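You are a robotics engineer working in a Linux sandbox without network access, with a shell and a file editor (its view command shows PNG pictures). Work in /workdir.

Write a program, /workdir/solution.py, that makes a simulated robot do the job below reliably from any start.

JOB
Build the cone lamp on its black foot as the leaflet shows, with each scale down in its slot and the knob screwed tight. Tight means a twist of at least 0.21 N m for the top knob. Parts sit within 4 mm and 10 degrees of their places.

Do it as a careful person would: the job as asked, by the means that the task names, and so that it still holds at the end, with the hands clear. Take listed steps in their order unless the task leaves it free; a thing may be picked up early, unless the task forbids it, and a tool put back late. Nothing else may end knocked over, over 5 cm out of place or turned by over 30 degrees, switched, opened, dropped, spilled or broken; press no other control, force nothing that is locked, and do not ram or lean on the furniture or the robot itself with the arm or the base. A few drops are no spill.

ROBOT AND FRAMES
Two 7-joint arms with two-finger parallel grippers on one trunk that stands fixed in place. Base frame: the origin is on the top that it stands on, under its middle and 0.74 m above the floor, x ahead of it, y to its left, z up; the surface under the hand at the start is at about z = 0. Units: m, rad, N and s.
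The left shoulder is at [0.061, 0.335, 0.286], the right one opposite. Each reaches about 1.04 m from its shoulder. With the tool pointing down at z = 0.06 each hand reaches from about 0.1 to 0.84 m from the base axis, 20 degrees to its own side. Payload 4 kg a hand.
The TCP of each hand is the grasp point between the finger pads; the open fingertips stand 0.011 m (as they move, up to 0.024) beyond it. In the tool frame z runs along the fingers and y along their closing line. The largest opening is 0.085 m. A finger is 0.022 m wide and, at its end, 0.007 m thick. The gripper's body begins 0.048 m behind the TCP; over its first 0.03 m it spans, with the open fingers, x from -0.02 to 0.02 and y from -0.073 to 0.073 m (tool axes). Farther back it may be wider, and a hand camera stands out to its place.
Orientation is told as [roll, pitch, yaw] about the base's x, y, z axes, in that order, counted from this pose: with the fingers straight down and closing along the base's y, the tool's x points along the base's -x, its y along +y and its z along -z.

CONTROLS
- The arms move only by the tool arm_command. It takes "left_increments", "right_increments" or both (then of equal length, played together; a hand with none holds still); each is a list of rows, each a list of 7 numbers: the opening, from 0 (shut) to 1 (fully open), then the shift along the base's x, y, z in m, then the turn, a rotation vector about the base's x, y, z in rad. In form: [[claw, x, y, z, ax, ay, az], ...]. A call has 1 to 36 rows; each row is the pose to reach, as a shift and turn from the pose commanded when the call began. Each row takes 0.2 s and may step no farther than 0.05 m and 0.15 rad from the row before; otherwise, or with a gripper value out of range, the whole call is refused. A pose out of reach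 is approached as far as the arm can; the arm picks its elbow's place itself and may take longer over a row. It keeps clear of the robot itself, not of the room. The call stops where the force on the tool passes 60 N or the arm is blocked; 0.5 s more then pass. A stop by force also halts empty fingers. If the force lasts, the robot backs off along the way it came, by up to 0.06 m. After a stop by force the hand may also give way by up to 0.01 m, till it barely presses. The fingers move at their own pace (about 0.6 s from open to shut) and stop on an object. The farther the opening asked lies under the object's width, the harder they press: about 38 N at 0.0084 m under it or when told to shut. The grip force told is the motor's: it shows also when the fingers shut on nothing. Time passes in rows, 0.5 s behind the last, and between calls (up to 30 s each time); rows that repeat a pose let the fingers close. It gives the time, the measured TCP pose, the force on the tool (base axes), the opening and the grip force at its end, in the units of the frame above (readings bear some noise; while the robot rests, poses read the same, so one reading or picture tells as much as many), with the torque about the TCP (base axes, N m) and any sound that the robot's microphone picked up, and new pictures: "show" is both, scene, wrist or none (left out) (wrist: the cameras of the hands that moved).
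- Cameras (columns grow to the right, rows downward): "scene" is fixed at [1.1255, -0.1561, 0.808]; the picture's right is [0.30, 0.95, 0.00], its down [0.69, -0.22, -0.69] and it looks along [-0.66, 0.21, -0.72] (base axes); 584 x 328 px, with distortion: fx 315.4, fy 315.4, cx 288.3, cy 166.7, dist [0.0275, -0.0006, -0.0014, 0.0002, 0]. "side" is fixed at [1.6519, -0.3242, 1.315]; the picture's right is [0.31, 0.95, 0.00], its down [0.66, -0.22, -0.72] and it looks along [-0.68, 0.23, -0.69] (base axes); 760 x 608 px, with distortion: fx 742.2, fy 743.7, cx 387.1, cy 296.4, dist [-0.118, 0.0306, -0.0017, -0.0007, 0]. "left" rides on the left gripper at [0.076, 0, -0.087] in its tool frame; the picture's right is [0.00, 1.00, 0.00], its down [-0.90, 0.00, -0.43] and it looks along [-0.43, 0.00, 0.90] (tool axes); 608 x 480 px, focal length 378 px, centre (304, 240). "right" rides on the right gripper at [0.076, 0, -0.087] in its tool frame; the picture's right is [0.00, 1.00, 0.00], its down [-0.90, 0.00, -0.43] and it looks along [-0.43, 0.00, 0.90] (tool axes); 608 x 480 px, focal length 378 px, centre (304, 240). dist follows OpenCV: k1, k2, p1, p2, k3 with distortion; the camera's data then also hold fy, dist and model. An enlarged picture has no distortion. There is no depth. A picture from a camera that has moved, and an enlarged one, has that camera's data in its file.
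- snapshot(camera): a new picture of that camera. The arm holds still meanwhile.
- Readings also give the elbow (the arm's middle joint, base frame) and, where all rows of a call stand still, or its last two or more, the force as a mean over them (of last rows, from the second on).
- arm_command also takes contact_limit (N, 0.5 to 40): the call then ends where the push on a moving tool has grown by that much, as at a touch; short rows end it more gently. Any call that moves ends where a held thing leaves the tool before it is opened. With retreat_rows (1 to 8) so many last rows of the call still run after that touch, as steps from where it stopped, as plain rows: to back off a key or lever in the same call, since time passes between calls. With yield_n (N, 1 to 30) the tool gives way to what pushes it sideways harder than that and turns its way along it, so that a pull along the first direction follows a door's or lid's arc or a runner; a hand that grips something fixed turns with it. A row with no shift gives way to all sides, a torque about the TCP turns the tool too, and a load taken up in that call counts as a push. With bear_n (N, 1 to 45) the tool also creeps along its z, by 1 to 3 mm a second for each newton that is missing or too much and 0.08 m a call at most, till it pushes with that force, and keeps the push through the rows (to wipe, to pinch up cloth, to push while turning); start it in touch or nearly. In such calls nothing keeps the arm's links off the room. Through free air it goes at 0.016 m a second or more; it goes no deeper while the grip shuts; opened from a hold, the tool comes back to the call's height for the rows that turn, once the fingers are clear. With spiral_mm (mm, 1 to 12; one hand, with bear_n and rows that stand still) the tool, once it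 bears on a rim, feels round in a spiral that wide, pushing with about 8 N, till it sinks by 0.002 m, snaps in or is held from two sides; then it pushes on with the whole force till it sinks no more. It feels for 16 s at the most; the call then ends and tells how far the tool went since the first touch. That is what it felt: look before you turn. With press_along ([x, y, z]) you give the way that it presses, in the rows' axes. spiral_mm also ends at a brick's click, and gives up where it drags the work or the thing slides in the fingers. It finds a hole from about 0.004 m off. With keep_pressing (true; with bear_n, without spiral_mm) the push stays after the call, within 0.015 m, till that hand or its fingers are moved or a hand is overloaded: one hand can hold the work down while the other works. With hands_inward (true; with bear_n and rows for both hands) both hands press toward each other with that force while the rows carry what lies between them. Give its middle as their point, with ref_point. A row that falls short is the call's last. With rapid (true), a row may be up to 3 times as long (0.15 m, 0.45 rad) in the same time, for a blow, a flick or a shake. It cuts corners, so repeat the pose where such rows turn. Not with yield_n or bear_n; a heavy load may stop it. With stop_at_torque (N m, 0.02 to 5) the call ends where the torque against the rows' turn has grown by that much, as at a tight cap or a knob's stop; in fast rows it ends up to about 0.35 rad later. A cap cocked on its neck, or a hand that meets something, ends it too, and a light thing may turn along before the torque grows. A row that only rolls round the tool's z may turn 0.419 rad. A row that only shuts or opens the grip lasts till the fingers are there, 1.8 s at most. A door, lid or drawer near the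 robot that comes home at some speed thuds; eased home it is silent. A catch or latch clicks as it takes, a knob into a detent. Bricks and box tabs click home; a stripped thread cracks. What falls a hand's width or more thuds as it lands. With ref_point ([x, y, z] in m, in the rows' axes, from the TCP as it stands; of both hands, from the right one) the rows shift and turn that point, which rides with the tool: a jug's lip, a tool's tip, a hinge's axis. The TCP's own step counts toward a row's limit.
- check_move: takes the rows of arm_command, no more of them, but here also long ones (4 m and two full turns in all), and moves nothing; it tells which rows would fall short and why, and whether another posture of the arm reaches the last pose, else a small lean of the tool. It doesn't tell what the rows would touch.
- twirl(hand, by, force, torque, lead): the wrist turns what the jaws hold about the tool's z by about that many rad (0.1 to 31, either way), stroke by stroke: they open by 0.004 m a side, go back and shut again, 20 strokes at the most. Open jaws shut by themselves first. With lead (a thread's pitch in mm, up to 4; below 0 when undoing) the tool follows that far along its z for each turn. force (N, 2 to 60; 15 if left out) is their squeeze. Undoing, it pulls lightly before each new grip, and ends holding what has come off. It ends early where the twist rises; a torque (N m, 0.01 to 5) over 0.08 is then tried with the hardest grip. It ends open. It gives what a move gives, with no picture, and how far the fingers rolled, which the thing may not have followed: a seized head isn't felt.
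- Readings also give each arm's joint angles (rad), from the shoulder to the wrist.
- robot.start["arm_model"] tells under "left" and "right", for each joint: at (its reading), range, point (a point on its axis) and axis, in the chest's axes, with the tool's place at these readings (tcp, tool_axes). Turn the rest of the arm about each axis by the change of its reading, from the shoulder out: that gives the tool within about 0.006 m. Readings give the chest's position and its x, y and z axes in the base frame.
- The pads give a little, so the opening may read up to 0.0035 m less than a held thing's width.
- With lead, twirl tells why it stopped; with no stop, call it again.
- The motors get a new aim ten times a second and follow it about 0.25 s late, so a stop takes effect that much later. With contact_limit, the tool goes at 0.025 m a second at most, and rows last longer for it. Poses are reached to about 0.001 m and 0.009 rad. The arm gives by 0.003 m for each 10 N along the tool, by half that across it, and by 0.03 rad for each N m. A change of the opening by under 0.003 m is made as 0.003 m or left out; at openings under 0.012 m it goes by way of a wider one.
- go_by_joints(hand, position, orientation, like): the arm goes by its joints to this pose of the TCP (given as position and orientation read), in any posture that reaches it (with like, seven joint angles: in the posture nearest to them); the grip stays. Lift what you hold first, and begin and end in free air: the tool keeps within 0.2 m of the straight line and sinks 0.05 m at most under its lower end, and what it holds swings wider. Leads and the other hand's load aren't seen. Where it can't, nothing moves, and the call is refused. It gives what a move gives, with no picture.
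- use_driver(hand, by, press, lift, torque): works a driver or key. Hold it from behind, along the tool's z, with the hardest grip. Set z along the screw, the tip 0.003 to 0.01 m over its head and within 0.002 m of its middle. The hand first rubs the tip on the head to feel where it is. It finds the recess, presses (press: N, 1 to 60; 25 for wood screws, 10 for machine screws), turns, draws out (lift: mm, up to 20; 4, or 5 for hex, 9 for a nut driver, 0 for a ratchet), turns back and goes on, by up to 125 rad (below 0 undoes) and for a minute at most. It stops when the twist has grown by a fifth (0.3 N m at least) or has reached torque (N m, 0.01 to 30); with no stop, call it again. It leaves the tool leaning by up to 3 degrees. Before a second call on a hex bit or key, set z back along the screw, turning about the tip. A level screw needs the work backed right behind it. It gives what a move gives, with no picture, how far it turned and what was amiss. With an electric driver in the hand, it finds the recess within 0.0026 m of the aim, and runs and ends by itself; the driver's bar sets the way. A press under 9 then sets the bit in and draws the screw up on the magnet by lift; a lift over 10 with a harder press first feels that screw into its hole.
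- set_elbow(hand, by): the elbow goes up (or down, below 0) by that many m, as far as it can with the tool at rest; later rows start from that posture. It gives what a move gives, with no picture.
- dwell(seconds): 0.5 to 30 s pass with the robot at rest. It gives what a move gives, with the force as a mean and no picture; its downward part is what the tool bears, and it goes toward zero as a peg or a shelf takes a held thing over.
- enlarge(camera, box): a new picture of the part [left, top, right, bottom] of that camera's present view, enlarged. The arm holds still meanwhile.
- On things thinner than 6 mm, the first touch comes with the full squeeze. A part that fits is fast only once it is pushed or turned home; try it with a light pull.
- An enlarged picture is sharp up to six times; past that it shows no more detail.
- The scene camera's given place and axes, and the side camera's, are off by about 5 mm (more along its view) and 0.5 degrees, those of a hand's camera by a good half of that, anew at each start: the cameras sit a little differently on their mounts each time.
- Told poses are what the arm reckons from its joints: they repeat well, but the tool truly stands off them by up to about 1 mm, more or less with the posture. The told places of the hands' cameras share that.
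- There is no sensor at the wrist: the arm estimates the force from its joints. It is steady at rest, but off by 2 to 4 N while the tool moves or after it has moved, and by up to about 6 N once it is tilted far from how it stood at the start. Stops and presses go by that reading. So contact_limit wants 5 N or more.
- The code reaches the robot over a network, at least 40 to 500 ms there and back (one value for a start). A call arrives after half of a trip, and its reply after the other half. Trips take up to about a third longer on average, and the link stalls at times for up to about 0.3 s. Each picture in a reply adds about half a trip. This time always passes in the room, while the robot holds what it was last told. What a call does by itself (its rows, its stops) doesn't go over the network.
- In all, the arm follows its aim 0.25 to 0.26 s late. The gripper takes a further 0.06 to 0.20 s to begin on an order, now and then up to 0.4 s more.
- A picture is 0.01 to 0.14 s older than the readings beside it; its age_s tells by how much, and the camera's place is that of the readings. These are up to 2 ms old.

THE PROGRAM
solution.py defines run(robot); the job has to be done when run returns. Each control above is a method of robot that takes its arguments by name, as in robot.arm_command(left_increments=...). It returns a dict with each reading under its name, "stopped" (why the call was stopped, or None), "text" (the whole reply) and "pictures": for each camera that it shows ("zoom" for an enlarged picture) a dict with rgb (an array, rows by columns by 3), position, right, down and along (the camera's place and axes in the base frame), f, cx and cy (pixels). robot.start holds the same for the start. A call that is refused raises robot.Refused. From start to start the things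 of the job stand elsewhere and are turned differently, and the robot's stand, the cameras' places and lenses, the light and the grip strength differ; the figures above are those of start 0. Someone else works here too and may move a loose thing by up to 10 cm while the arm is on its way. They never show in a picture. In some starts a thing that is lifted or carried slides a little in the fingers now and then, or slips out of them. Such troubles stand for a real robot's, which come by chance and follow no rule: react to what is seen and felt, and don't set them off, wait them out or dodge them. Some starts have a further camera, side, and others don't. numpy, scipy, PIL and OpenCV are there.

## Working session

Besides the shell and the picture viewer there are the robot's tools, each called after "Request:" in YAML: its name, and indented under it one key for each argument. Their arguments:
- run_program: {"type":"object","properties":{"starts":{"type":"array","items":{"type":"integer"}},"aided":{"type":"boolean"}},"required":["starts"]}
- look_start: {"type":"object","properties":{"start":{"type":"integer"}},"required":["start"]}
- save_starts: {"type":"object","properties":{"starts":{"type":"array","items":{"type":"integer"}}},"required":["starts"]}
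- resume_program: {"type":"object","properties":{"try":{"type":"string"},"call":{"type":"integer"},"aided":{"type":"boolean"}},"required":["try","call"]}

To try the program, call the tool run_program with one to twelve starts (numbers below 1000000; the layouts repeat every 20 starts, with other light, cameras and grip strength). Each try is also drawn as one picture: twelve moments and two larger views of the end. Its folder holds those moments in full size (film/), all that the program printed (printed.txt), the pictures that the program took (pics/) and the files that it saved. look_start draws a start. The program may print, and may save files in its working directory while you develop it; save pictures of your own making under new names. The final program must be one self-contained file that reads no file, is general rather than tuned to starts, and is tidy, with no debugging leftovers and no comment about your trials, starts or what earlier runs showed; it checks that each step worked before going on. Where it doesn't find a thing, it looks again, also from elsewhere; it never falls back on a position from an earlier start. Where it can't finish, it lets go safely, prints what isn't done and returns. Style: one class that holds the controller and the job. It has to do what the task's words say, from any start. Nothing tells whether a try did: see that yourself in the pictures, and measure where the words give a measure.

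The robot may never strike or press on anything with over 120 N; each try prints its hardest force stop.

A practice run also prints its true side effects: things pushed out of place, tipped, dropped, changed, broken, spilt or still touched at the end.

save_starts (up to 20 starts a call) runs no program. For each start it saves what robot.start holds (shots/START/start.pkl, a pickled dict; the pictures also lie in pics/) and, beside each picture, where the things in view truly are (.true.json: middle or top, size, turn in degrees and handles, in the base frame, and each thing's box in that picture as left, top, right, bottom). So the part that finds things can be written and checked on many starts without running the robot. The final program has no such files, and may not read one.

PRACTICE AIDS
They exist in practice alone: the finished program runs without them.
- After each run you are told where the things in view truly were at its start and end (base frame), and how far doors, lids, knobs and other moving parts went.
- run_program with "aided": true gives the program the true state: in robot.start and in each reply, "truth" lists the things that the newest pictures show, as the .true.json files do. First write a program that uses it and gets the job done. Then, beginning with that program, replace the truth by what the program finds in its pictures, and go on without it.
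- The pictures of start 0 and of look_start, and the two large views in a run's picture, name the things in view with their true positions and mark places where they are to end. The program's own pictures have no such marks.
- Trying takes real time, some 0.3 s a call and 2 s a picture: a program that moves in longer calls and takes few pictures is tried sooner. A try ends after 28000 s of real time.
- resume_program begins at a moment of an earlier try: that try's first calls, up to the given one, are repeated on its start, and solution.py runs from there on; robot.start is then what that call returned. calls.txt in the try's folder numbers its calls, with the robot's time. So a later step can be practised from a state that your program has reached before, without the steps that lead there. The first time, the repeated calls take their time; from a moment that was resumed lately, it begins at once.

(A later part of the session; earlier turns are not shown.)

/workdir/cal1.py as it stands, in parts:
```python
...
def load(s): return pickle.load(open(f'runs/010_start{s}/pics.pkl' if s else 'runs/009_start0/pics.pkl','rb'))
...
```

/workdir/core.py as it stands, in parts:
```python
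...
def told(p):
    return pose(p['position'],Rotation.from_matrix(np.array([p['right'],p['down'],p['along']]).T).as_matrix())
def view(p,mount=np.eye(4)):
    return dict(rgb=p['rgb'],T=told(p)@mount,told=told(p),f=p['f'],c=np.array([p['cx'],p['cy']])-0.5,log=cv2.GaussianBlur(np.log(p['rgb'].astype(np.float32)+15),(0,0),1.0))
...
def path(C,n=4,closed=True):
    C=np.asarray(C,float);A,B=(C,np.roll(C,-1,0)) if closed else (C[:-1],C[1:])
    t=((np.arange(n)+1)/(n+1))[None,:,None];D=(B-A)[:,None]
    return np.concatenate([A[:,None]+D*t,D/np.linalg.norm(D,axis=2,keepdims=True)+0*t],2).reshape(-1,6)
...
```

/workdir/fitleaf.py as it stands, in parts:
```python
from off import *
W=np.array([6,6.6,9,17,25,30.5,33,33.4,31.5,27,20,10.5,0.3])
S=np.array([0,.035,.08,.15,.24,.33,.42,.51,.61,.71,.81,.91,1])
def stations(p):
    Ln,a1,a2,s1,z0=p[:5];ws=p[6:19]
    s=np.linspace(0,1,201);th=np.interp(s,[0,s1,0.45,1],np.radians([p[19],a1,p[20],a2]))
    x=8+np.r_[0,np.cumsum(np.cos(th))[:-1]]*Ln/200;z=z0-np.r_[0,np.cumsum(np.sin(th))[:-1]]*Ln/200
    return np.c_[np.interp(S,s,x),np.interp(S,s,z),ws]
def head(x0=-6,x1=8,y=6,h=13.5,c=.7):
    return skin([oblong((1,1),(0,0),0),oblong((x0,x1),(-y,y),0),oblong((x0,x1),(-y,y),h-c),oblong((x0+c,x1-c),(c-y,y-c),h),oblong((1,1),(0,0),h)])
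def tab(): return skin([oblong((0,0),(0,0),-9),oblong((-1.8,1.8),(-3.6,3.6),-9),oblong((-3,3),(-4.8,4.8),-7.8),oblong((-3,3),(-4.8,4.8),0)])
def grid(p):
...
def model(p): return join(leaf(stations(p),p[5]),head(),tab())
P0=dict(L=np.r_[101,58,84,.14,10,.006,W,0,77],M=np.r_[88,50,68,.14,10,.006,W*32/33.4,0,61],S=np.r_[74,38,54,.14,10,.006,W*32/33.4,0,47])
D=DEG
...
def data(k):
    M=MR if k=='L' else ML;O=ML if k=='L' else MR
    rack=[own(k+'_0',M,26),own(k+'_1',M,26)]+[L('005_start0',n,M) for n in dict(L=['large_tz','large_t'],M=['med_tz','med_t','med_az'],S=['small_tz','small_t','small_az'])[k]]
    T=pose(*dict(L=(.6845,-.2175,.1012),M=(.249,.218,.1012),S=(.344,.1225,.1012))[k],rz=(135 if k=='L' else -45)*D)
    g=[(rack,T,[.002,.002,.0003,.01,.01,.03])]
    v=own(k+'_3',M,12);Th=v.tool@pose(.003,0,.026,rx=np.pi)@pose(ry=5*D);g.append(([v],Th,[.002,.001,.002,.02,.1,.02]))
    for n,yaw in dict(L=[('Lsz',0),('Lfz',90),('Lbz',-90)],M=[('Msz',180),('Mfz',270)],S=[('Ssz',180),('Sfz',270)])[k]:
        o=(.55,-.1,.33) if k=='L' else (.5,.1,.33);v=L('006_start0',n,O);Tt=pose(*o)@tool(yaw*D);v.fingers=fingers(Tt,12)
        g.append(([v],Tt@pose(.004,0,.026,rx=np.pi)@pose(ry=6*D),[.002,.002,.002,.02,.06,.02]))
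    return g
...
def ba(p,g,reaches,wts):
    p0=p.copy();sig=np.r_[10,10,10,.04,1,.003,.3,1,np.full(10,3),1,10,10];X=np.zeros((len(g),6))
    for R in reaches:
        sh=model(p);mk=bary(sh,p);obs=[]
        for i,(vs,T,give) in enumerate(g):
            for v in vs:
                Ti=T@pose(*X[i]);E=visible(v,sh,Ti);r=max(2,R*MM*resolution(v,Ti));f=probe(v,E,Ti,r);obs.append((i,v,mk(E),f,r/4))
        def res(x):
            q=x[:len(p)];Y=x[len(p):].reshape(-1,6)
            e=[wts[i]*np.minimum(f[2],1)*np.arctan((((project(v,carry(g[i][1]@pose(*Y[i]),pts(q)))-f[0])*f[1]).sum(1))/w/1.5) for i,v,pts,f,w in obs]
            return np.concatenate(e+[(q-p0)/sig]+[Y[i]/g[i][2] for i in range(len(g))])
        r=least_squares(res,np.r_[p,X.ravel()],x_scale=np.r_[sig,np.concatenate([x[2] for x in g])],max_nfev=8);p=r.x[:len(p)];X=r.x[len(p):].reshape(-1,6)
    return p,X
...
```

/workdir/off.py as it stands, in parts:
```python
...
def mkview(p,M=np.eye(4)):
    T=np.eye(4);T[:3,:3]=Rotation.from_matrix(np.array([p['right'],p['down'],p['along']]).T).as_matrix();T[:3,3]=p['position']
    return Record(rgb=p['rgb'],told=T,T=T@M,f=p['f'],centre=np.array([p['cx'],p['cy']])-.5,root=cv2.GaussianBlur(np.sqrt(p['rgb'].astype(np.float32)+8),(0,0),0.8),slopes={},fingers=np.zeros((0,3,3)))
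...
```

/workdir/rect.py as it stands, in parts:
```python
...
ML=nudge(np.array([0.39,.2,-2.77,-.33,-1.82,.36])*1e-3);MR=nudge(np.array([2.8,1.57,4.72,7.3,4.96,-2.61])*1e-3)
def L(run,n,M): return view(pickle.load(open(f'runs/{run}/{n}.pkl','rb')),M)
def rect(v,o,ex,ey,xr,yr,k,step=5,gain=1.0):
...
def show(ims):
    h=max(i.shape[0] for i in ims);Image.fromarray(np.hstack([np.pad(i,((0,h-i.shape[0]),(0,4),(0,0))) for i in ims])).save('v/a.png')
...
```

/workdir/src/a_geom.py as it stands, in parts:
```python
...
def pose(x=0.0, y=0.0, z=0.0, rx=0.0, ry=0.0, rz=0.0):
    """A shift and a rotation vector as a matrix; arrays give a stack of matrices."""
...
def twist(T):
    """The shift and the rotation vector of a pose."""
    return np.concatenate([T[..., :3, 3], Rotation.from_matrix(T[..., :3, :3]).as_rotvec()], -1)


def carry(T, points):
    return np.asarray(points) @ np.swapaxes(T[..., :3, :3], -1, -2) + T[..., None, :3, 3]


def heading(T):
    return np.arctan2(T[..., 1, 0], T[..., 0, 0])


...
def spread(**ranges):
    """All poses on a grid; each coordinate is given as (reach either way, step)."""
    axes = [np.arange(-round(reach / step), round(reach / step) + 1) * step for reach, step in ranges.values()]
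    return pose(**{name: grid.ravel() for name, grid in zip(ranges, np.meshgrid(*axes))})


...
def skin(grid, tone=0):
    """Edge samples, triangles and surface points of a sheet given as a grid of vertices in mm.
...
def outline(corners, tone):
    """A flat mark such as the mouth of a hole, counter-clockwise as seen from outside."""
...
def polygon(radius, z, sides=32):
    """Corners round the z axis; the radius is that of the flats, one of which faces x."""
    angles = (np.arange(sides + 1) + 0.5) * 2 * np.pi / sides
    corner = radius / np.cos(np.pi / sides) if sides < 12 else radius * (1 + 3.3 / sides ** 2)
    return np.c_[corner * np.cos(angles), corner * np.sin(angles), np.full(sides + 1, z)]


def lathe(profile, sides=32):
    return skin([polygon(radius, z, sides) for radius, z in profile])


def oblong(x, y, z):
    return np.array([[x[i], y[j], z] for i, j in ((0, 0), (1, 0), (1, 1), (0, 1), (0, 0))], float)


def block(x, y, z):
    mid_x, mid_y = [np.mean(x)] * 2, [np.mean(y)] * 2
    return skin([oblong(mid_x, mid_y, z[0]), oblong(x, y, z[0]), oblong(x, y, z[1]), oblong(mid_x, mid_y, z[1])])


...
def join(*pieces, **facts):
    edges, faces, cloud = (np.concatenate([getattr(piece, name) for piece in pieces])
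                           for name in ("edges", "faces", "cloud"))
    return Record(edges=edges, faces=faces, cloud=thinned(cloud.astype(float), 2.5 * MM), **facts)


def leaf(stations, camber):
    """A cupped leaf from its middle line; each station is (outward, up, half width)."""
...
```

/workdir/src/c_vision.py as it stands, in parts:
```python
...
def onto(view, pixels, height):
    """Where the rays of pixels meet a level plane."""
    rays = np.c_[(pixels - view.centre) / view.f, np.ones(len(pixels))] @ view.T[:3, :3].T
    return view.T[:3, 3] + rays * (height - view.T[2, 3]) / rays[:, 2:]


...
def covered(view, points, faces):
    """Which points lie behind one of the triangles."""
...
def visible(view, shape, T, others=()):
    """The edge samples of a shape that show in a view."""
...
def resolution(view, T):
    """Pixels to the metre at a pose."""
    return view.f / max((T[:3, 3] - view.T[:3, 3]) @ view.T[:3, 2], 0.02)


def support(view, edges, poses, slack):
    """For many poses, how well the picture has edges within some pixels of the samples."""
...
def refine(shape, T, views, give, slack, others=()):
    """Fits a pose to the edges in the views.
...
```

View /workdir/v/a.png

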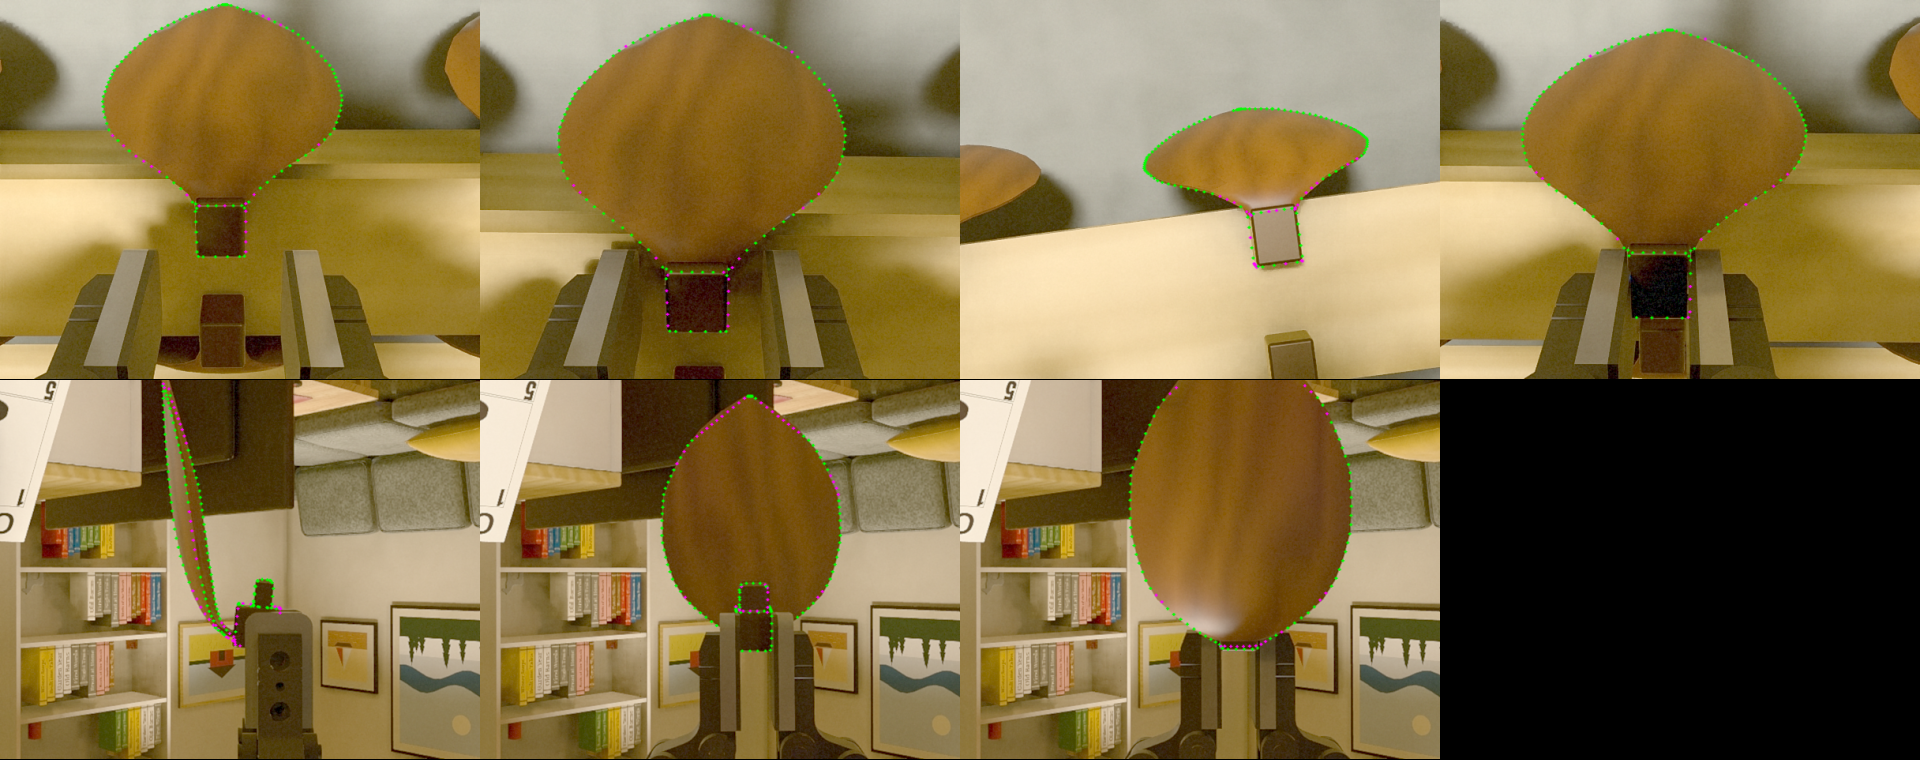

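```bash
cd /workdir; cat > m4.py <<'E'
from rect import *
X=np.array([1.,0,0]);Y=np.array([0,1.,0])
a=np.radians(5.2);ex=-X*np.cos(a)-Z*np.sin(a);ez=Z*np.cos(a)-X*np.sin(a)
o=np.array([0.55-0.0046,-0.1+0.005,0.33-0.0268])
k=20
ims=[rect(L('006_start0','Lszz',ML),o,ex,ez,(-10,20),(-12,18),k,step=2,gain=2.5),
rect(L('006_start0','Lfzz',ML),o+[0.0046,-0.005,0],X,Z,(-12,12),(-12,18),k,step=2,gain=2.5),
rect(L('005_start0','med_tz',ML),[.2486,.2184,.114],U,V,(-14,14),(-12,12),k,step=2,gain=1.5)]
show(ims)
E
python3 m4.py
```

```text
(no output)
```

View /workdir/v/a.png

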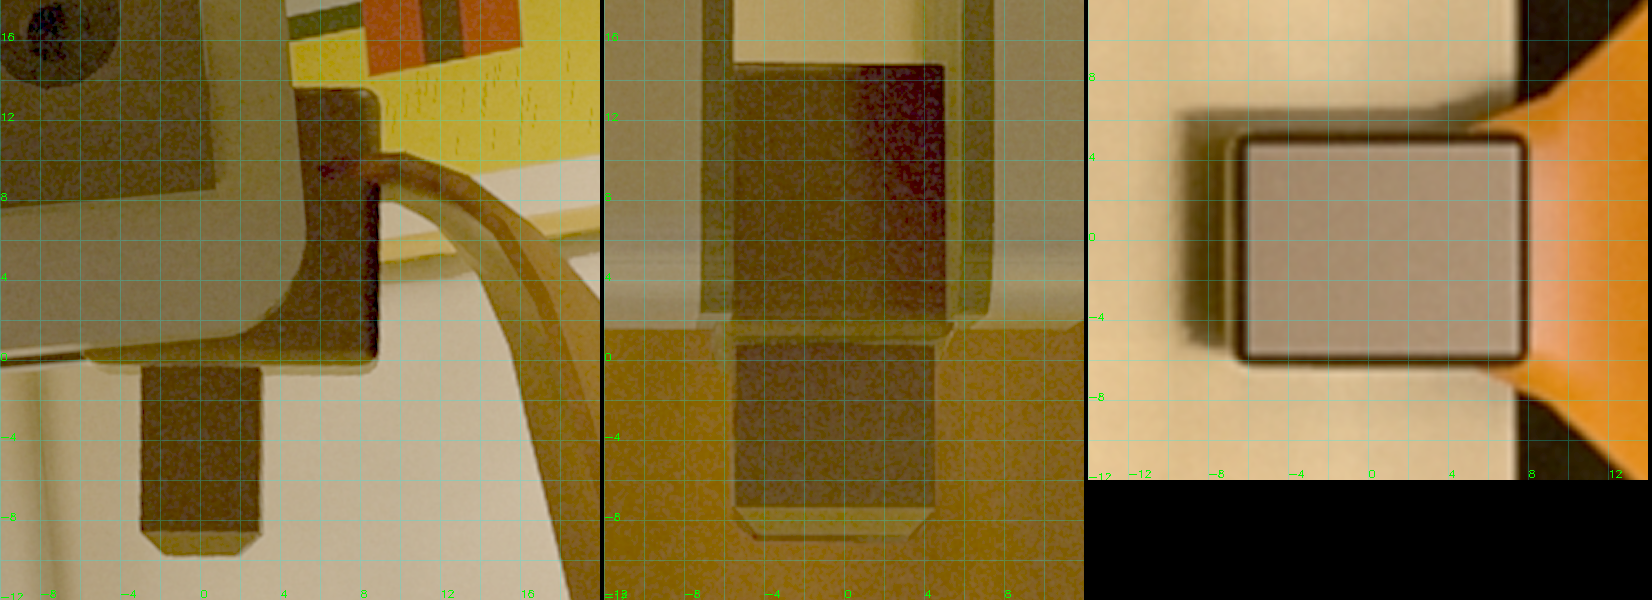

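```bash
cd /workdir; python3 - <<'E'
s=open('fitleaf.py').read()
s=s.replace("x0=-6,x1=8,y=6,h=13.5,c=.7","x0=-6,x1=9,y=6,h=14,c=.7").replace("x=8+np.r_","x=5.5+np.r_")
s=s.replace("oblong((0,0),(0,0),-9),oblong((-1.8,1.8),(-3.6,3.6),-9),oblong((-3,3),(-4.8,4.8),-7.8),oblong((-3,3),(-4.8,4.8),0)","oblong((0,0),(0,0),-9.5),oblong((-1.8,1.8),(-3.8,3.8),-9.5),oblong((-3,3),(-5,5),-8.3),oblong((-3,3),(-5,5),0)")
s=s.replace("W=np.array([6,6.6,9,17,25,30.5,33,33.4,31.5,27,20,10.5,0.3])","W=np.array([5.8,8,12,20,27,31,33,33.4,32.5,29,23,12,0.8])")
s=s.replace("S=np.array([0,.035,.08,.15,.24,.33,.42,.51,.61,.71,.81,.91,1])","S=np.array([0,.055,.11,.17,.25,.335,.425,.515,.61,.705,.8,.9,1])")
s=s.replace("[101,58,84,.14,10,.006,W,0,77]","[103,58,84,.17,10.4,.007,W,-10,77]").replace("[88,50,68,.14,10,.006,W*32/33.4,0,61]","[90,50,68,.19,10.4,.007,W*32/33.4,-10,61]").replace("[74,38,54,.14,10,.006,W*32/33.4,0,47]","[76,38,54,.2,10.4,.007,W*32/33.4,-10,47]")
s=s.replace("np.r_[10,10,10,.04,1,.003,.3,1,np.full(10,3),1,10,10]","np.r_[10,10,10,.04,.1,.003,.1,1,np.full(10,3),1,3,10]").replace(".1012",".101")
s=s.replace("pose(.003,0,.026,rx","pose(.0042,0,.0262,rx")
s=s.replace("    g=[(rack,T,","    T=T@pose(-.001)\n    g=[(rack,T,")
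open('fitleaf.py','w').write(s)
E
time python3 fitleaf.py L | head -9;python3 fitleaf.py MS
```

```text
L [101.83  51.75  83.71   0.14  10.4    0.01   5.76   9.08  16.17  22.98  28.86  31.64  33.56  33.61  33.07  29.26  24.37  13.38   1.39  -9.53  76.5 ] 7.104057361631069
[[  0.57   0.02   0.15   0.07  -1.97   1.37]
 [  0.57   0.58   0.22 -12.75  10.53  -4.62]
 [  0.57  -1.44  -0.83 -14.78  -0.53   6.95]
 [  1.85   0.02  -0.32 -12.58   6.48  -5.53]
 [ -0.04  -0.66  -1.6    4.03 -44.05   2.54]]
[[  5.5   11.05  16.03  20.    24.39  28.2   31.21  33.36  35.38  37.2   38.8   40.27  41.51]
 [ 10.4   10.23   7.76   3.14  -3.72 -11.49 -20.13 -29.04 -38.5  -48.   -57.54 -67.62 -77.72]
 [  5.76   9.08  16.17  22.98  28.86  31.64  33.56  33.61  33.07  29.26  24.37  13.38   1.39]]
M [90.21 33.49 75.47  0.09 10.38  0.01  5.62  8.3  11.7  17.04 24.42 28.34 31.06 31.95 31.84 28.66 23.88 14.44  0.82 -7.94 63.71] 6.171924038512656
[[ -0.12  -0.21   0.09   1.56  -3.19   0.5 ]
 [  0.39  -1.22   0.73   2.38  11.41   0.9 ]
 [  0.64  -0.43   0.77  -2.04 -22.24  14.65]
 [  0.54   0.93   2.15  13.68 -18.45   3.71]]
[[  5.5   10.41  14.74  19.03  24.26  29.14  33.48  37.07  40.54  43.74  46.65  49.41  51.84]
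 [ 10.38  10.05   7.69   4.38  -0.58  -6.49 -13.34 -20.63 -28.46 -36.41 -44.47 -53.06 -61.74]
 [  5.62   8.3   11.7   17.04  24.42  28.34  31.06  31.95  31.84  28.66  23.88  14.44   0.82]]
S [75.12 28.96 70.34  0.14 10.37  0.01  5.56  7.85 10.31 15.26 23.77 28.39 31.72 32.74 32.7  29.89 25.5  16.24  0.88 -7.62 47.03] 8.089284347117253
[[ 0.06  0.23 -0.12 -2.82 -2.59 -1.45]
 [-0.21 -1.39 -0.21 -4.09 45.17 -6.49]
 [ 0.05  1.94  0.87 25.85  9.37 -6.05]
 [ 0.06 -0.34  2.6  -1.28 33.66 -1.09]]
[[  5.5    9.62  13.63  17.64  22.68  27.73  32.69  37.24  41.66  45.68  49.27  52.58  55.38]
 [ 10.37  10.44   9.49   7.44   4.18   0.28  -4.32  -9.32 -14.91 -20.81 -26.97 -33.72 -40.68]
 [  5.56   7.85  10.31  15.26  23.77  28.39  31.72  32.74  32.7   29.89  25.5   16.24   0.88]]
real	0m8.838s
user	0m14.932s
sys	0m0.095s
```

View /workdir/v/a.png

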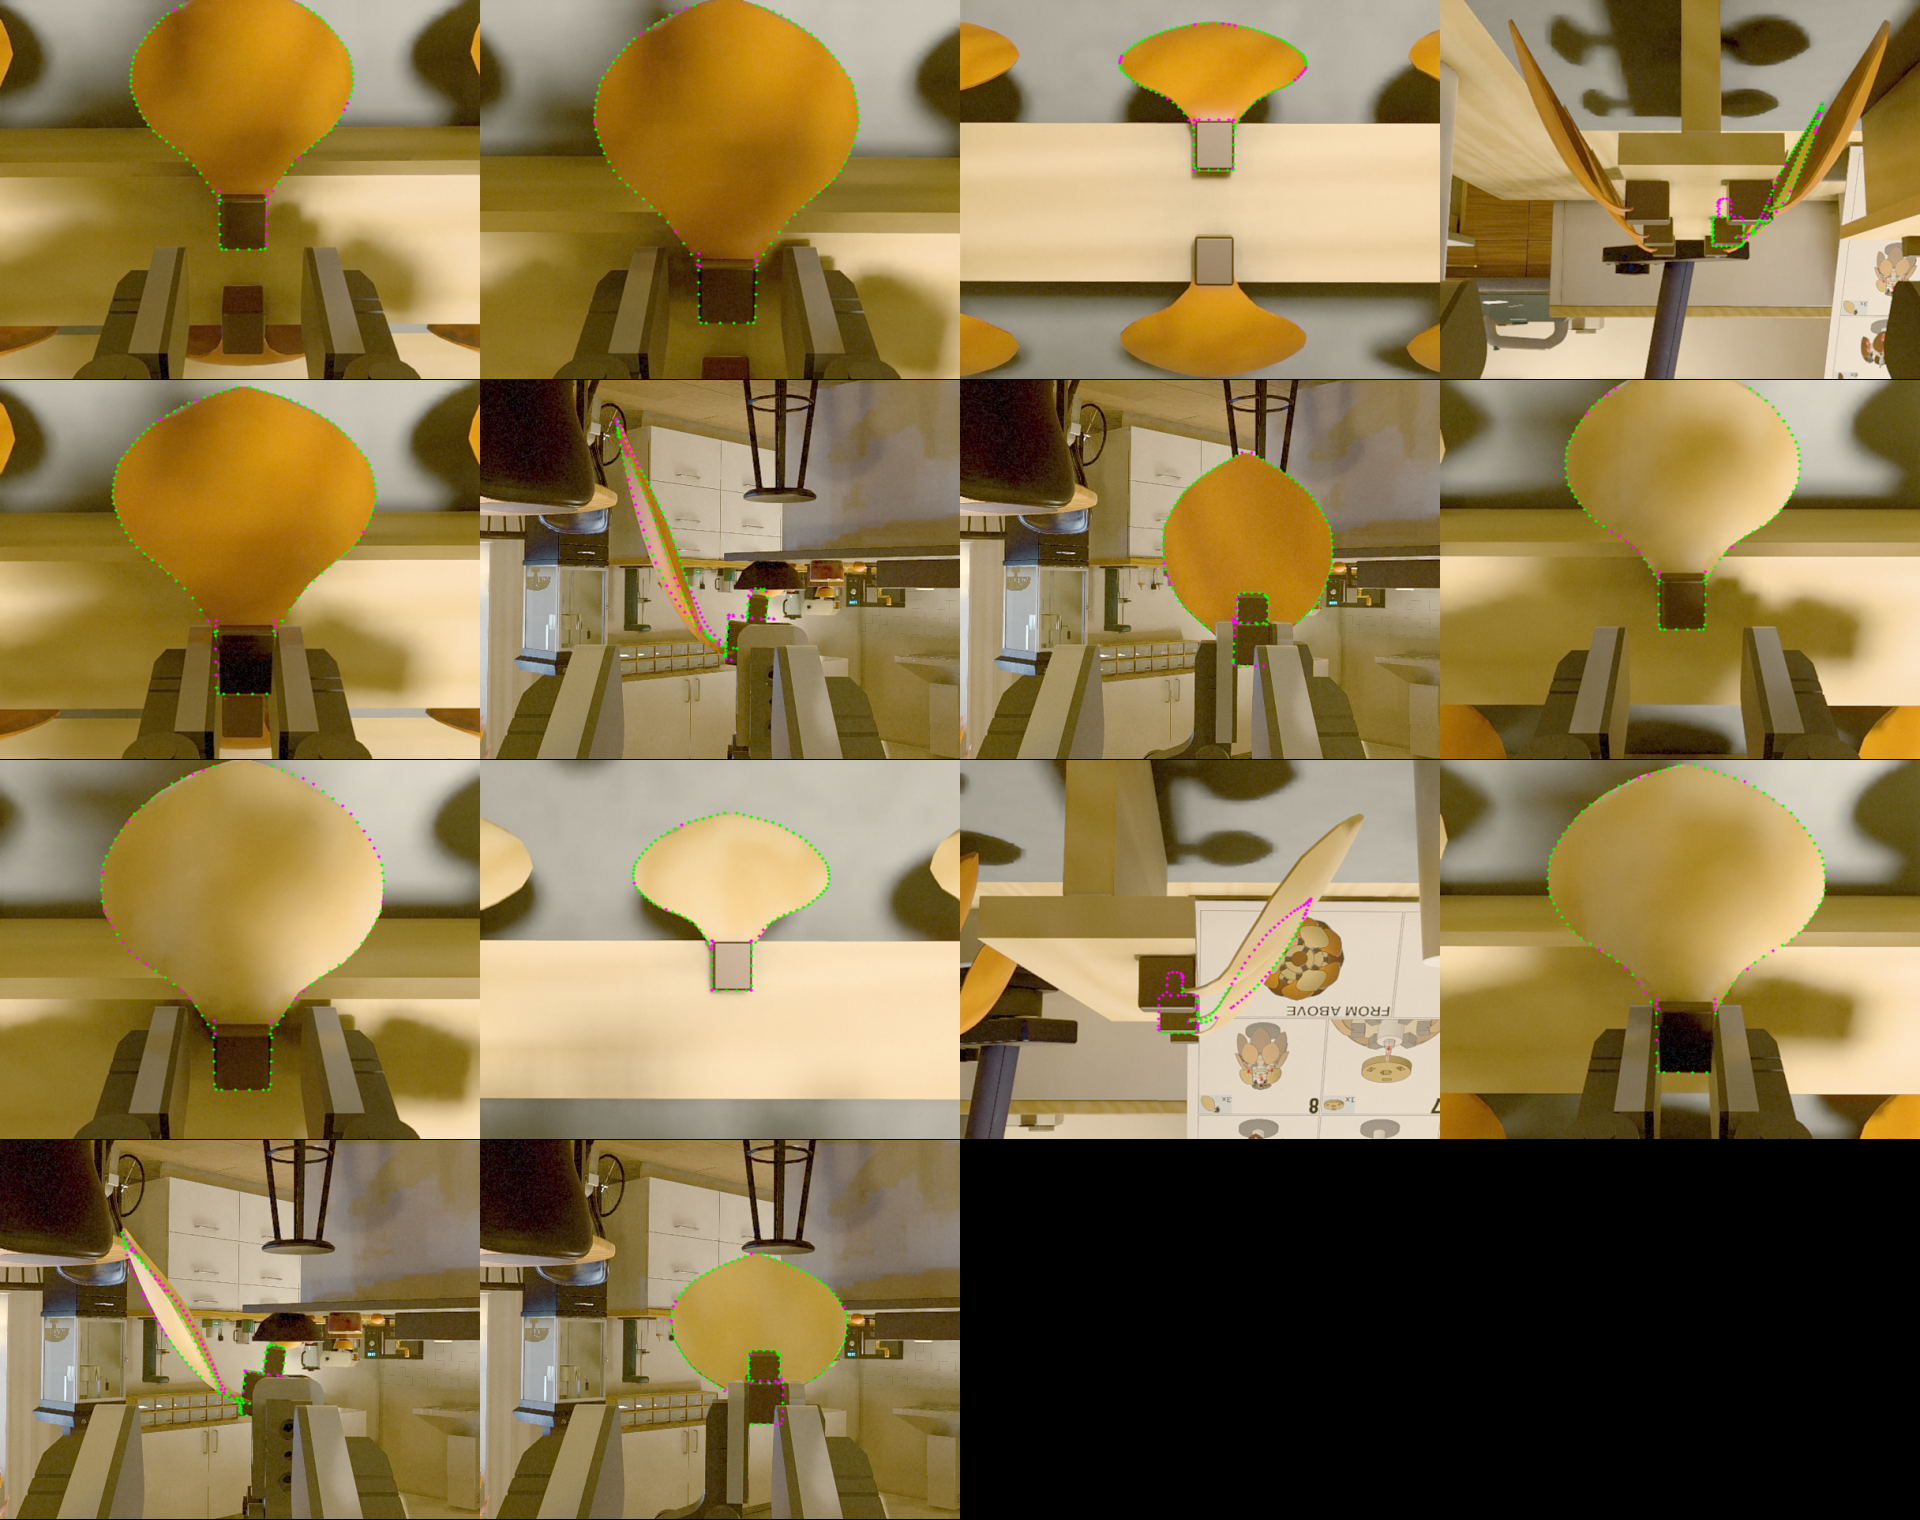

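```bash
cd /workdir; sed -i 's/\[90,50,68,.19,10.4,.007,W\*32\/33.4,-10,61\]/[91,36,78,.12,10.4,.0085,5.6,8.3,11.7,17,24.4,28.3,31,32,31.8,28.7,23.9,14.4,.8,-10,63]/; s/\[76,38,54,.2,10.4,.007,W\*32\/33.4,-10,47\]/[76,26,73,.14,10.4,.0095,5.6,7.9,10.3,15.3,23.8,28.4,31.7,32.7,32.7,29.9,25.5,16.2,.9,-10,47]/; s/,.med_az.\]/]/; s/,.small_az.\]/]/' fitleaf.py; python3 fitleaf.py MS | cut -c1-200
python3 - <<'E'
import pickle,numpy as np
from fitleaf import *
for k in 'LMS':
    p=pickle.load(open(f'leaf{k}.pkl','rb'));print(k,round(p[5],4),[tuple(float(round(x,1)) for x in s) for s in stations(p)])
E
cat cal1.py | head -0; python3 - <<'E'
import sys;sys.path.insert(0,'/workdir')
import os;os.chdir('/workdir')
from rect import *
P=pickle.load(open('runs/009_start0/pics.pkl','rb'))
F=np.array([.4384,-.0283,0])
a=rect(L('005_start0','post_az',ML),F,U,Z,(-15,15),(180,222),12,step=2,gain=1.5)
b=rect(L('005_start0','post_bz',ML),F,U,Z,(-65,125),(-30,75),4.5,gain=2.5)
c=rect(view(P['cleft1'],ML),F+[0,0,.197],U,V,(-15,15),(-21,21),12,step=2,gain=1)
show([a,b,c])
E
```

```text
M [91.95 31.53 82.89  0.1  10.39  0.01  5.65  8.32 11.74 17.25 24.57 28.4  31.14 32.06 32.08 28.98 24.06 14.25  1.13 -8.55 62.6 ] 8.439739180178725
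[[ -0.1   -0.2    0.02   1.11 -10.91   0.37]
 [  0.39  -1.22   0.57   2.27   1.45   0.57]
 [  0.53   0.54   1.11  24.04 -12.27 -16.04]
 [  1.54   1.     2.28  18.28 -24.6    0.54]]
[[  5.5   10.52  15.09  19.6   25.12  30.29  34.88  38.63  42.1   45.06  47.52  49.54  50.99]
 [ 10.39  10.22   8.13   4.95   0.09  -5.77 -12.64 -20.02 -28.03 -36.25 -44.63 -53.6  -62.68]
 [  5.65   8.32  11.74  17.25  24.57  28.4   31.14  32.06  32.08  28.98  24.06  14.25   1.13]]
S [74.93 24.52 71.06  0.11 10.38  0.01  5.64  7.83 10.24 15.1  23.8  28.37 31.68 32.67 32.8  30.06 26.21 17.21  2.36 -8.78 47.78] 8.10222097011549
[[-0.06  0.26 -0.35 -2.11 -7.15 -2.58]
 [-0.4  -1.3  -0.57 -7.18 38.3  -7.49]
 [ 0.04  0.85  0.88 -8.84 33.63 14.6 ]
 [ 0.69 -0.3   2.61 -1.19 27.46  0.1 ]]
[[  5.5    9.61  13.58  17.62  22.75  27.85  32.8   37.28  41.62  45.55  49.06  52.27  54.97]
 [ 10.38  10.48   9.44   7.46   4.38   0.57  -4.01  -9.05 -14.69 -20.62 -26.81 -33.58 -40.56]
 [  5.64   7.83  10.24  15.1   23.8   28.37  31.68  32.67  32.8   30.06  26.21  17.21   2.36]]
L 0.0071 [(5.5, 10.4, 5.8), (11.1, 10.2, 9.1), (16.0, 7.8, 16.2), (20.0, 3.1, 23.0), (24.4, -3.7, 28.9), (28.2, -11.5, 31.6), (31.2, -20.1, 33.6), (33.4, -29.0, 33.6), (35.4, -38.5, 33.1), (37.2, -48.0, 29.3), (38.8, -57.5, 24.4), (40.3, -67.6, 13.4), (41.5, -77.7, 1.4)]
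M 0.0084 [(5.5, 10.4, 5.7), (10.5, 10.2, 8.3), (15.1, 8.1, 11.7), (19.6, 4.9, 17.2), (25.1, 0.1, 24.6), (30.3, -5.8, 28.4), (34.9, -12.6, 31.1), (38.6, -20.0, 32.1), (42.1, -28.0, 32.1), (45.1, -36.3, 29.0), (47.5, -44.6, 24.1), (49.5, -53.6, 14.2), (51.0, -62.7, 1.1)]
S 0.0081 [(5.5, 10.4, 5.6), (9.6, 10.5, 7.8), (13.6, 9.4, 10.2), (17.6, 7.5, 15.1), (22.8, 4.4, 23.8), (27.9, 0.6, 28.4), (32.8, -4.0, 31.7), (37.3, -9.0, 32.7), (41.6, -14.7, 32.8), (45.5, -20.6, 30.1), (49.1, -26.8, 26.2), (52.3, -33.6, 17.2), (55.0, -40.6, 2.4)]
```

View /workdir/v/a.png

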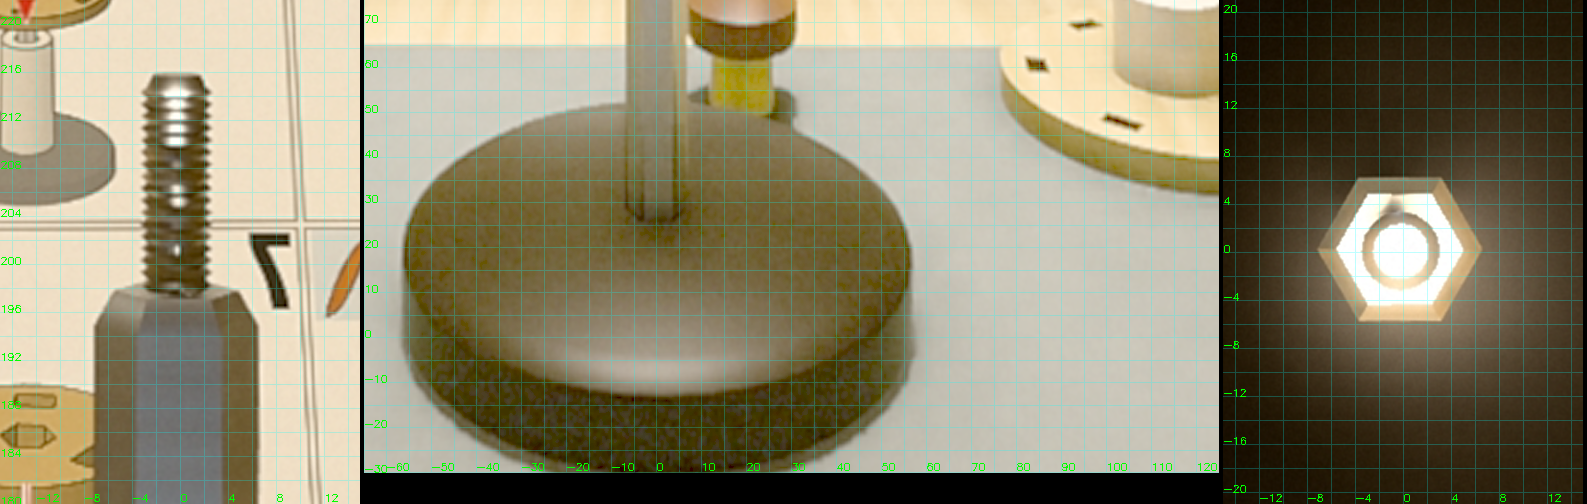

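```bash
cd /workdir; cat > src/b_models.py <<'E'

# ---------------------------------------------------------------- the kit, in mm
# A rest is a way in which a part lies on a level surface: its pose there, and the point, the
# width and the tone (1 dark, -1 light) of a spot on it that stands out from above.

def ring(name, radius, slot_radius, slot_angles, hub):
    slots = pose(rz=np.array(slot_angles) * DEG) @ pose(x=slot_radius * MM, z=10 * MM)
    mouths = [outline(carry(slot, oblong((-3.2, 3.2), (-5.2, 5.2), 0) * MM) / MM, 1) for slot in slots]
    body = [lathe([(0, 0), (radius, 0), (radius, 10), (0, 10)], 48), outline(polygon(6.2, hub, 6), 1)]
    if hub > 10:
        body.append(lathe([(15, 10), (15, hub), (0, hub)]))
    return join(*body, *mouths, name=name, slots=slots, height=hub * MM, fold=len(slots),
                rests=[(pose(), (0, 0, hub), 12, 1)])


def scale(name, camber, stations):
    head = skin([oblong((1, 1), (0, 0), 0), oblong((-6, 9), (-6, 6), 0), oblong((-6, 9), (-6, 6), 13.3),
                 oblong((-5.3, 8.3), (-5.3, 5.3), 14), oblong((1, 1), (0, 0), 14)])
    tab = skin([oblong((0, 0), (0, 0), -9.5), oblong((-1.8, 1.8), (-3.8, 3.8), -9.5),
                oblong((-3, 3), (-5, 5), -8.3), oblong((-3, 3), (-5, 5), 0)])
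    return join(head, tab, leaf(stations, camber), name=name, fold=1, rests=[(pose(), (1.5, 0, 14), 13, 1)])


FOOT = join(lathe([(55.9, 9), (55.9, 24.5), (53, 27.5), (45, 29), (0, 29)]),
            lathe([(6, 29), (6, 195), (4.55, 198), (0, 198)], 6),
            lathe([(2.85, 198), (2.85, 215), (2.05, 216), (0, 216)], 12), name="foot")
FOOT_RIM = join(outline(polygon(55.9, 24.5, 64), 1), fold=0, rests=[(pose(z=-9 * MM), (0, 0, 24.5), 112, 1)])
POST_TIP = join(outline(polygon(6, 195, 6), -1), outline(polygon(4.55, 198, 6), -1), outline(polygon(2.05, 216, 16), -1))
SLEEVE = join(lathe([(0, 0), (17, 0), (17, 85), (0, 85)], 48), outline(polygon(7.5, 85), 1),
              outline(polygon(7.5, 0)[::-1], 1), name="sleeve", height=85 * MM, fold=0,
              rests=[(pose(), (0, 0, 85), 15, 1), (pose(z=17 * MM, ry=90 * DEG), (0, 0, 42), 40, -1)])
KNOB = join(lathe([(0, 0), (9, 0), (9, 20), (15.5, 20), (15.5, 28), (13.5, 30), (0, 30)]),
            outline(polygon(3, 0, 16)[::-1], 1), name="knob", height=30 * MM, fold=0,
            rests=[(pose(), (0, 0, 28), 31, 1), (pose(z=30 * MM, rx=np.pi), (0, 0, 20), 31, 1)])
RINGS = [ring("large ring", 54, 46, range(0, 360, 60), 40),
         ring("medium ring", 44.5, 36, range(30, 360, 60), 35),
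         ring("small ring", 28, 20, range(0, 360, 120), 10)]
SCALES = [
    scale("large scale", 0.0071, [
        (5.5, 10.4, 5.8), (11.1, 10.2, 9.1), (16.0, 7.8, 16.2), (20.0, 3.1, 23.0), (24.4, -3.7, 28.9),
        (28.2, -11.5, 31.6), (31.2, -20.1, 33.6), (33.4, -29.0, 33.6), (35.4, -38.5, 33.1),
        (37.2, -48.0, 29.3), (38.8, -57.5, 24.4), (40.3, -67.6, 13.4), (41.5, -77.7, 1.4)]),
    scale("medium scale", 0.0084, [
        (5.5, 10.4, 5.7), (10.5, 10.2, 8.3), (15.1, 8.1, 11.7), (19.6, 4.9, 17.2), (25.1, 0.1, 24.6),
        (30.3, -5.8, 28.4), (34.9, -12.6, 31.1), (38.6, -20.0, 32.1), (42.1, -28.0, 32.1),
        (45.1, -36.3, 29.0), (47.5, -44.6, 24.1), (49.5, -53.6, 14.2), (51.0, -62.7, 1.1)]),
    scale("small scale", 0.0081, [
        (5.5, 10.4, 5.6), (9.6, 10.5, 7.8), (13.6, 9.4, 10.2), (17.6, 7.5, 15.1), (22.8, 4.4, 23.8),
        (27.9, 0.6, 28.4), (32.8, -4.0, 31.7), (37.3, -9.0, 32.7), (41.6, -14.7, 32.8),
        (45.5, -20.6, 30.1), (49.1, -26.8, 26.2), (52.3, -33.6, 17.2), (55.0, -40.6, 2.4)])]
MAT_TOP, RACK_TOP, FOOT_TOP, POST_TOP = 9 * MM, 101 * MM, 29 * MM, 216 * MM


# ---------------------------------------------------------------- the hand

CAMERA = pose(0.076, 0, -0.087) @ pose(ry=-25.46 * DEG) @ pose(rz=90 * DEG)


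def fingertip(opening):
    """How far the fingertips stand beyond the TCP at an opening."""
    return np.interp(opening, [0, 0.03, 0.056, 0.07, 0.085], [0.0245, 0.0238, 0.0205, 0.017, 0.011])


def finger_faces(opening):
    half, tip = opening / MM / 2, fingertip(opening) / MM
    boxes = [((-11, 11), (half, half + 7), (tip - 38, tip)), ((-13, 13), (half + 2, half + 14), (tip - 45, tip - 12)),
             ((-19, 19), (half + 4, half + 28), (-60, tip - 38))]
    return np.concatenate([block(x, side * np.array(y), z).faces for x, y, z in boxes for side in (1, -1)])

E
cat >> src/c_vision.py <<'E'

def spots(view, width, height, tone, count=30):
    """The places, at a height, of the most marked dark or light spots of about that width."""
    sigma = width * view.f / max(view.T[2, 3] - height, 0.05) / 2.8
    shrink = max(1.0, sigma / 4)
    shade = np.log(view.root[..., 2] if tone < 0 else view.root[..., 1:].mean(2))
    shade = cv2.resize(shade, None, fx=1 / shrink, fy=1 / shrink, interpolation=cv2.INTER_AREA)
    inner, outer = (cv2.GaussianBlur(shade, (0, 0), k * sigma / shrink) for k in (0.8, 1.3))
    mark = tone * (outer - inner)
    rows, columns = np.nonzero((mark == cv2.dilate(mark, np.ones((7, 7)))) & (mark > 0.005))
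    pixels = (np.c_[columns, rows][np.argsort(-mark[rows, columns])] + 0.5) * shrink - 0.5
    places = onto(view, pixels, height)
    return places[~covered(view, places, view.fingers)][:count]


def best_poses(shape, T, guesses, view, slack, count, others=(), edges=None):
    """The few guesses, unlike each other, that the picture supports best."""
    edges = visible(view, shape, T, others) if edges is None else edges
    if len(edges) < 8 or not len(guesses):
        return [T]
    edges = edges[np.linspace(0, len(edges) - 1, min(len(edges), 120)).astype(int)]
    order = np.argsort(-support(view, edges, guesses, slack * resolution(view, T)))[:300]
    marks, chosen = carry(guesses[order], edges[::10, :3]), []
    while len(order) and len(chosen) < count:
        chosen.append(guesses[order[0]])
        apart = norm(marks[:, :, None] - marks[0], axis=-1).min(2).mean(1) > 2 * slack
        order, marks = order[apart], marks[apart]
    return chosen


def detect(shape, views, level, give, count=4, others=()):
    """Searches whole pictures for a shape that rests at a level; the best fits come first."""
    fits = []
    for view, (rest, mark, width, tone) in itertools.product(views, shape.rests):
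        lying = pose(*-carry(rest, np.array([mark]) * MM)[0]) @ rest
        height = level + carry(rest, np.array([mark]) * MM)[0, 2]
        upright = abs(rest[2, 2]) > 0.99
        turns = [0] if upright and not shape.fold else np.arange(0, 360 / (shape.fold or 2), 7.5) * DEG
        shifts = spread(x=(2 * MM, 2 * MM), y=(2 * MM, 2 * MM)) if upright else spread(x=(0.02, 0.004), y=(0.006, 0.003))
        places = spots(view, width * MM, height, tone)
        guesses = pose(*places.T)[:, None, None] @ pose(rz=np.array(turns))[:, None] @ shifts @ lying
        above = Record(**{**vars(view), "T": pose(z=0.45, rx=np.pi), "f": 300, "fingers": np.zeros((0, 3, 3))})
        middle = pose(*onto(view, view.centre[None], height)[0]) @ lying
        for T in best_poses(shape, middle, guesses.reshape(-1, 4, 4), view, 2.5 * MM, count,
                            edges=visible(above, shape, lying)):
            fits.append(refine(shape, T, views, give, 6 * MM, others))
    return sorted(fits, key=lambda fit: -fit.share * fit.count / (fit.count + 20))

E
cat >> off.py <<'E'
def load(s): return pickle.load(open(f'runs/010_start{s}/pics.pkl' if s else 'runs/009_start0/pics.pkl','rb'))
def hview(p,M=np.eye(4),w=0.085):
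    v=mkview(p,M);v.fingers=carry(v.told@inv(CAMERA),finger_faces(w));return v
E
cat > t1.py <<'E'
from off import *
import time
def calibrate(views,F):
    obs=[]
    for v in views:
        for shape in(FOOT_RIM,POST_TIP):
            G=F@(spread(x=(.012,.001),y=(.012,.001)) if shape is FOOT_RIM else spread(x=(.012,.0005),y=(.012,.0005),z=(0.006,0.006)))
            fits=[refine(shape,T,[v],(.01,.01,.01,1e-4,1e-4,.03 if shape is POST_TIP else 1e-4),(4 if shape is FOOT_RIM else 1)*MM) for T in best_poses(shape,F,G,v,(1.5 if shape is FOOT_RIM else .4)*MM,2)]
            f=max(fits,key=lambda f:f.share)
            if f.share>.4:
                w,V=np.linalg.eigh(f.information);obs.append((inv(v.T)@f.T,v.told,(V*np.sqrt(np.maximum(w,0))).T,f.share,shape))
    def res(x):
        M=pose(*x[:6]);Fx=F@pose(*x[6:9],0,0,x[9])
        return np.concatenate([x[:3]/.004,x[3:6]/.007,[x[8]/.001]]+[W@twist(inv(told@M@C)@Fx)/3 for C,told,W,_,_ in obs])
    r=least_squares(res,np.zeros(10),x_scale=1e-3,loss='soft_l1')
    M=pose(*r.x[:6]);Fx=F@pose(*r.x[6:9],0,0,r.x[9])
    return M,Fx,[(round(s,2),*np.round(twist(inv(Fx)@told@M@C)[:3]*1000,1).tolist()) for C,told,W,s,_ in obs]
if __name__=='__main__':
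  out={}
  for s in(0,1,3,6,10,12,13,16,17):
    P=load(s);t=time.time()
    f=detect(FOOT_RIM,[hview(P['o0'])],MAT_TOP,(.01,.01,1e-3,1e-4,1e-4,1e-4))[0]
    print(s,'foot',f.T[:3,3]*1000,round(f.share,2),round(time.time()-t,1))
    for h in HANDS:
        M,F,o=calibrate([hview(P[f'c{h}{i}']) for i in(0,1,5)],pose(*f.T[:2,3],0,rz=45*DEG));out[s,h]=M
        print('  ',h,twist(M)*1000,F[:3,3]*1000,round(heading(F)/DEG,1),o if s in(0,6) else [x[0] for x in o],round(time.time()-t,1))
  pickle.dump(out,open('mounts.pkl','wb'))
E
python3 t1.py 2>&1 | sed 's/np.float64//g' | cut -c1-330
```

```text
0 foot [437.16 -26.03   0.09] 0.65 0.1
   left [ 0.36  0.04 -3.38 -0.68 -1.93  0.26] [438.28 -27.82  -0.99] 45.0 [((0.99), -0.0, 0.0, -0.4), ((0.98), 0.5, 0.0, 6.3), ((0.93), -0.0, 0.0, -0.0), ((0.97), 0.5, 0.1, 3.6), ((0.95), 0.2, 0.2, -0.2), ((0.99), -0.1, 0.3, 3.7)] 0.6
   right [ 2.26  1.91  3.1   6.54  5.07 -4.48] [436.91 -28.15   0.24] 45.1 [((0.95), 0.1, -0.0, -0.1), ((0.94), 1.3, -1.1, 5.0), ((0.96), 0.2, -0.0, -0.1), ((0.89), 1.3, -1.4, 2.6), ((0.99), -0.2, -0.0, 0.1), ((0.92), -0.3, -1.6, 2.6)] 1.3
1 foot [440.31 -25.42   1.13] 0.64 0.1
   left [ 4.04 -1.24  6.93 -6.08  5.11 -2.58] [438.13 -28.21  -0.94] 45.0 [(0.99), (0.95), (0.95), (0.91), (0.97), (0.92)] 0.7
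   right [ 2.3  -1.97 -4.1   2.54  2.52 -0.11] [438.07 -28.52  -1.32] 45.0 [(0.97), (0.98), (0.97), (0.97), (0.99), (0.98)] 1.3
3 foot [252.57 360.29  -0.08] 0.24 0.1
   left [0. 0. 0. 0. 0. 0.] [252.57 360.29   0.  ] 45.0 [] 0.1
   right [0. 0. 0. 0. 0. 0.] [252.57 360.29   0.  ] 45.0 [] 0.2
6 foot [ 333.41 -128.65   -0.  ] 0.31 0.1
   left [0. 0. 0. 0. 0. 0.] [ 333.41 -128.65    0.  ] 45.0 [] 0.1
   right [0. 0. 0. 0. 0. 0.] [ 333.41 -128.65    0.  ] 45.0 [] 0.2
10 foot [211.02 -94.18  -0.13] 0.27 0.1
   left [0. 0. 0. 0. 0. 0.] [211.02 -94.18   0.  ] 45.0 [] 0.1
   right [0. 0. 0. 0. 0. 0.] [211.02 -94.18   0.  ] 45.0 [] 0.2
12 foot [405.41 -64.71   0.5 ] 0.64 0.1
   left [-0.89 -1.72  4.46 -3.8   2.84  3.32] [403.32 -63.37  -0.68] 44.9 [(0.99), (0.93), (0.95), (0.89), (0.97), (0.97)] 0.7
   right [ 1.17 -0.88 -7.91  3.39  1.38  0.8 ] [403.17 -63.66  -1.67] 45.0 [(0.97), (0.99), (0.96), (0.94), (0.99), (0.96)] 1.3
13 foot [ 458.5  -201.73    0.03] 0.39 0.1
   left [0. 0. 0. 0. 0. 0.] [ 458.5  -201.73    0.  ] 45.0 [] 0.1
   right [0. 0. 0. 0. 0. 0.] [ 458.5  -201.73    0.  ] 45.0 [] 0.2
16 foot [445.51 -27.19   0.37] 0.66 0.1
   left [ 2.11  4.11  3.12  0.92 -0.49  9.04] [438.75 -27.38   0.06] 44.6 [(0.99), (0.98), (0.95), (0.98), (0.97), (0.99)] 0.7
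   right [ 1.05  0.91 -5.88  2.57  0.9  -2.58] [438.95 -28.03  -0.92] 45.1 [(0.97), (0.99), (0.97), (0.98), (0.99), (0.95)] 1.2
17 foot [ 352.59 -115.05   -0.18] 0.26 0.1
   left [0. 0. 0. 0. 0. 0.] [ 352.59 -115.05    0.  ] 45.0 [] 0.1
   right [0. 0. 0. 0. 0. 0.] [ 352.59 -115.05    0.  ] 45.0 [] 0.2
```

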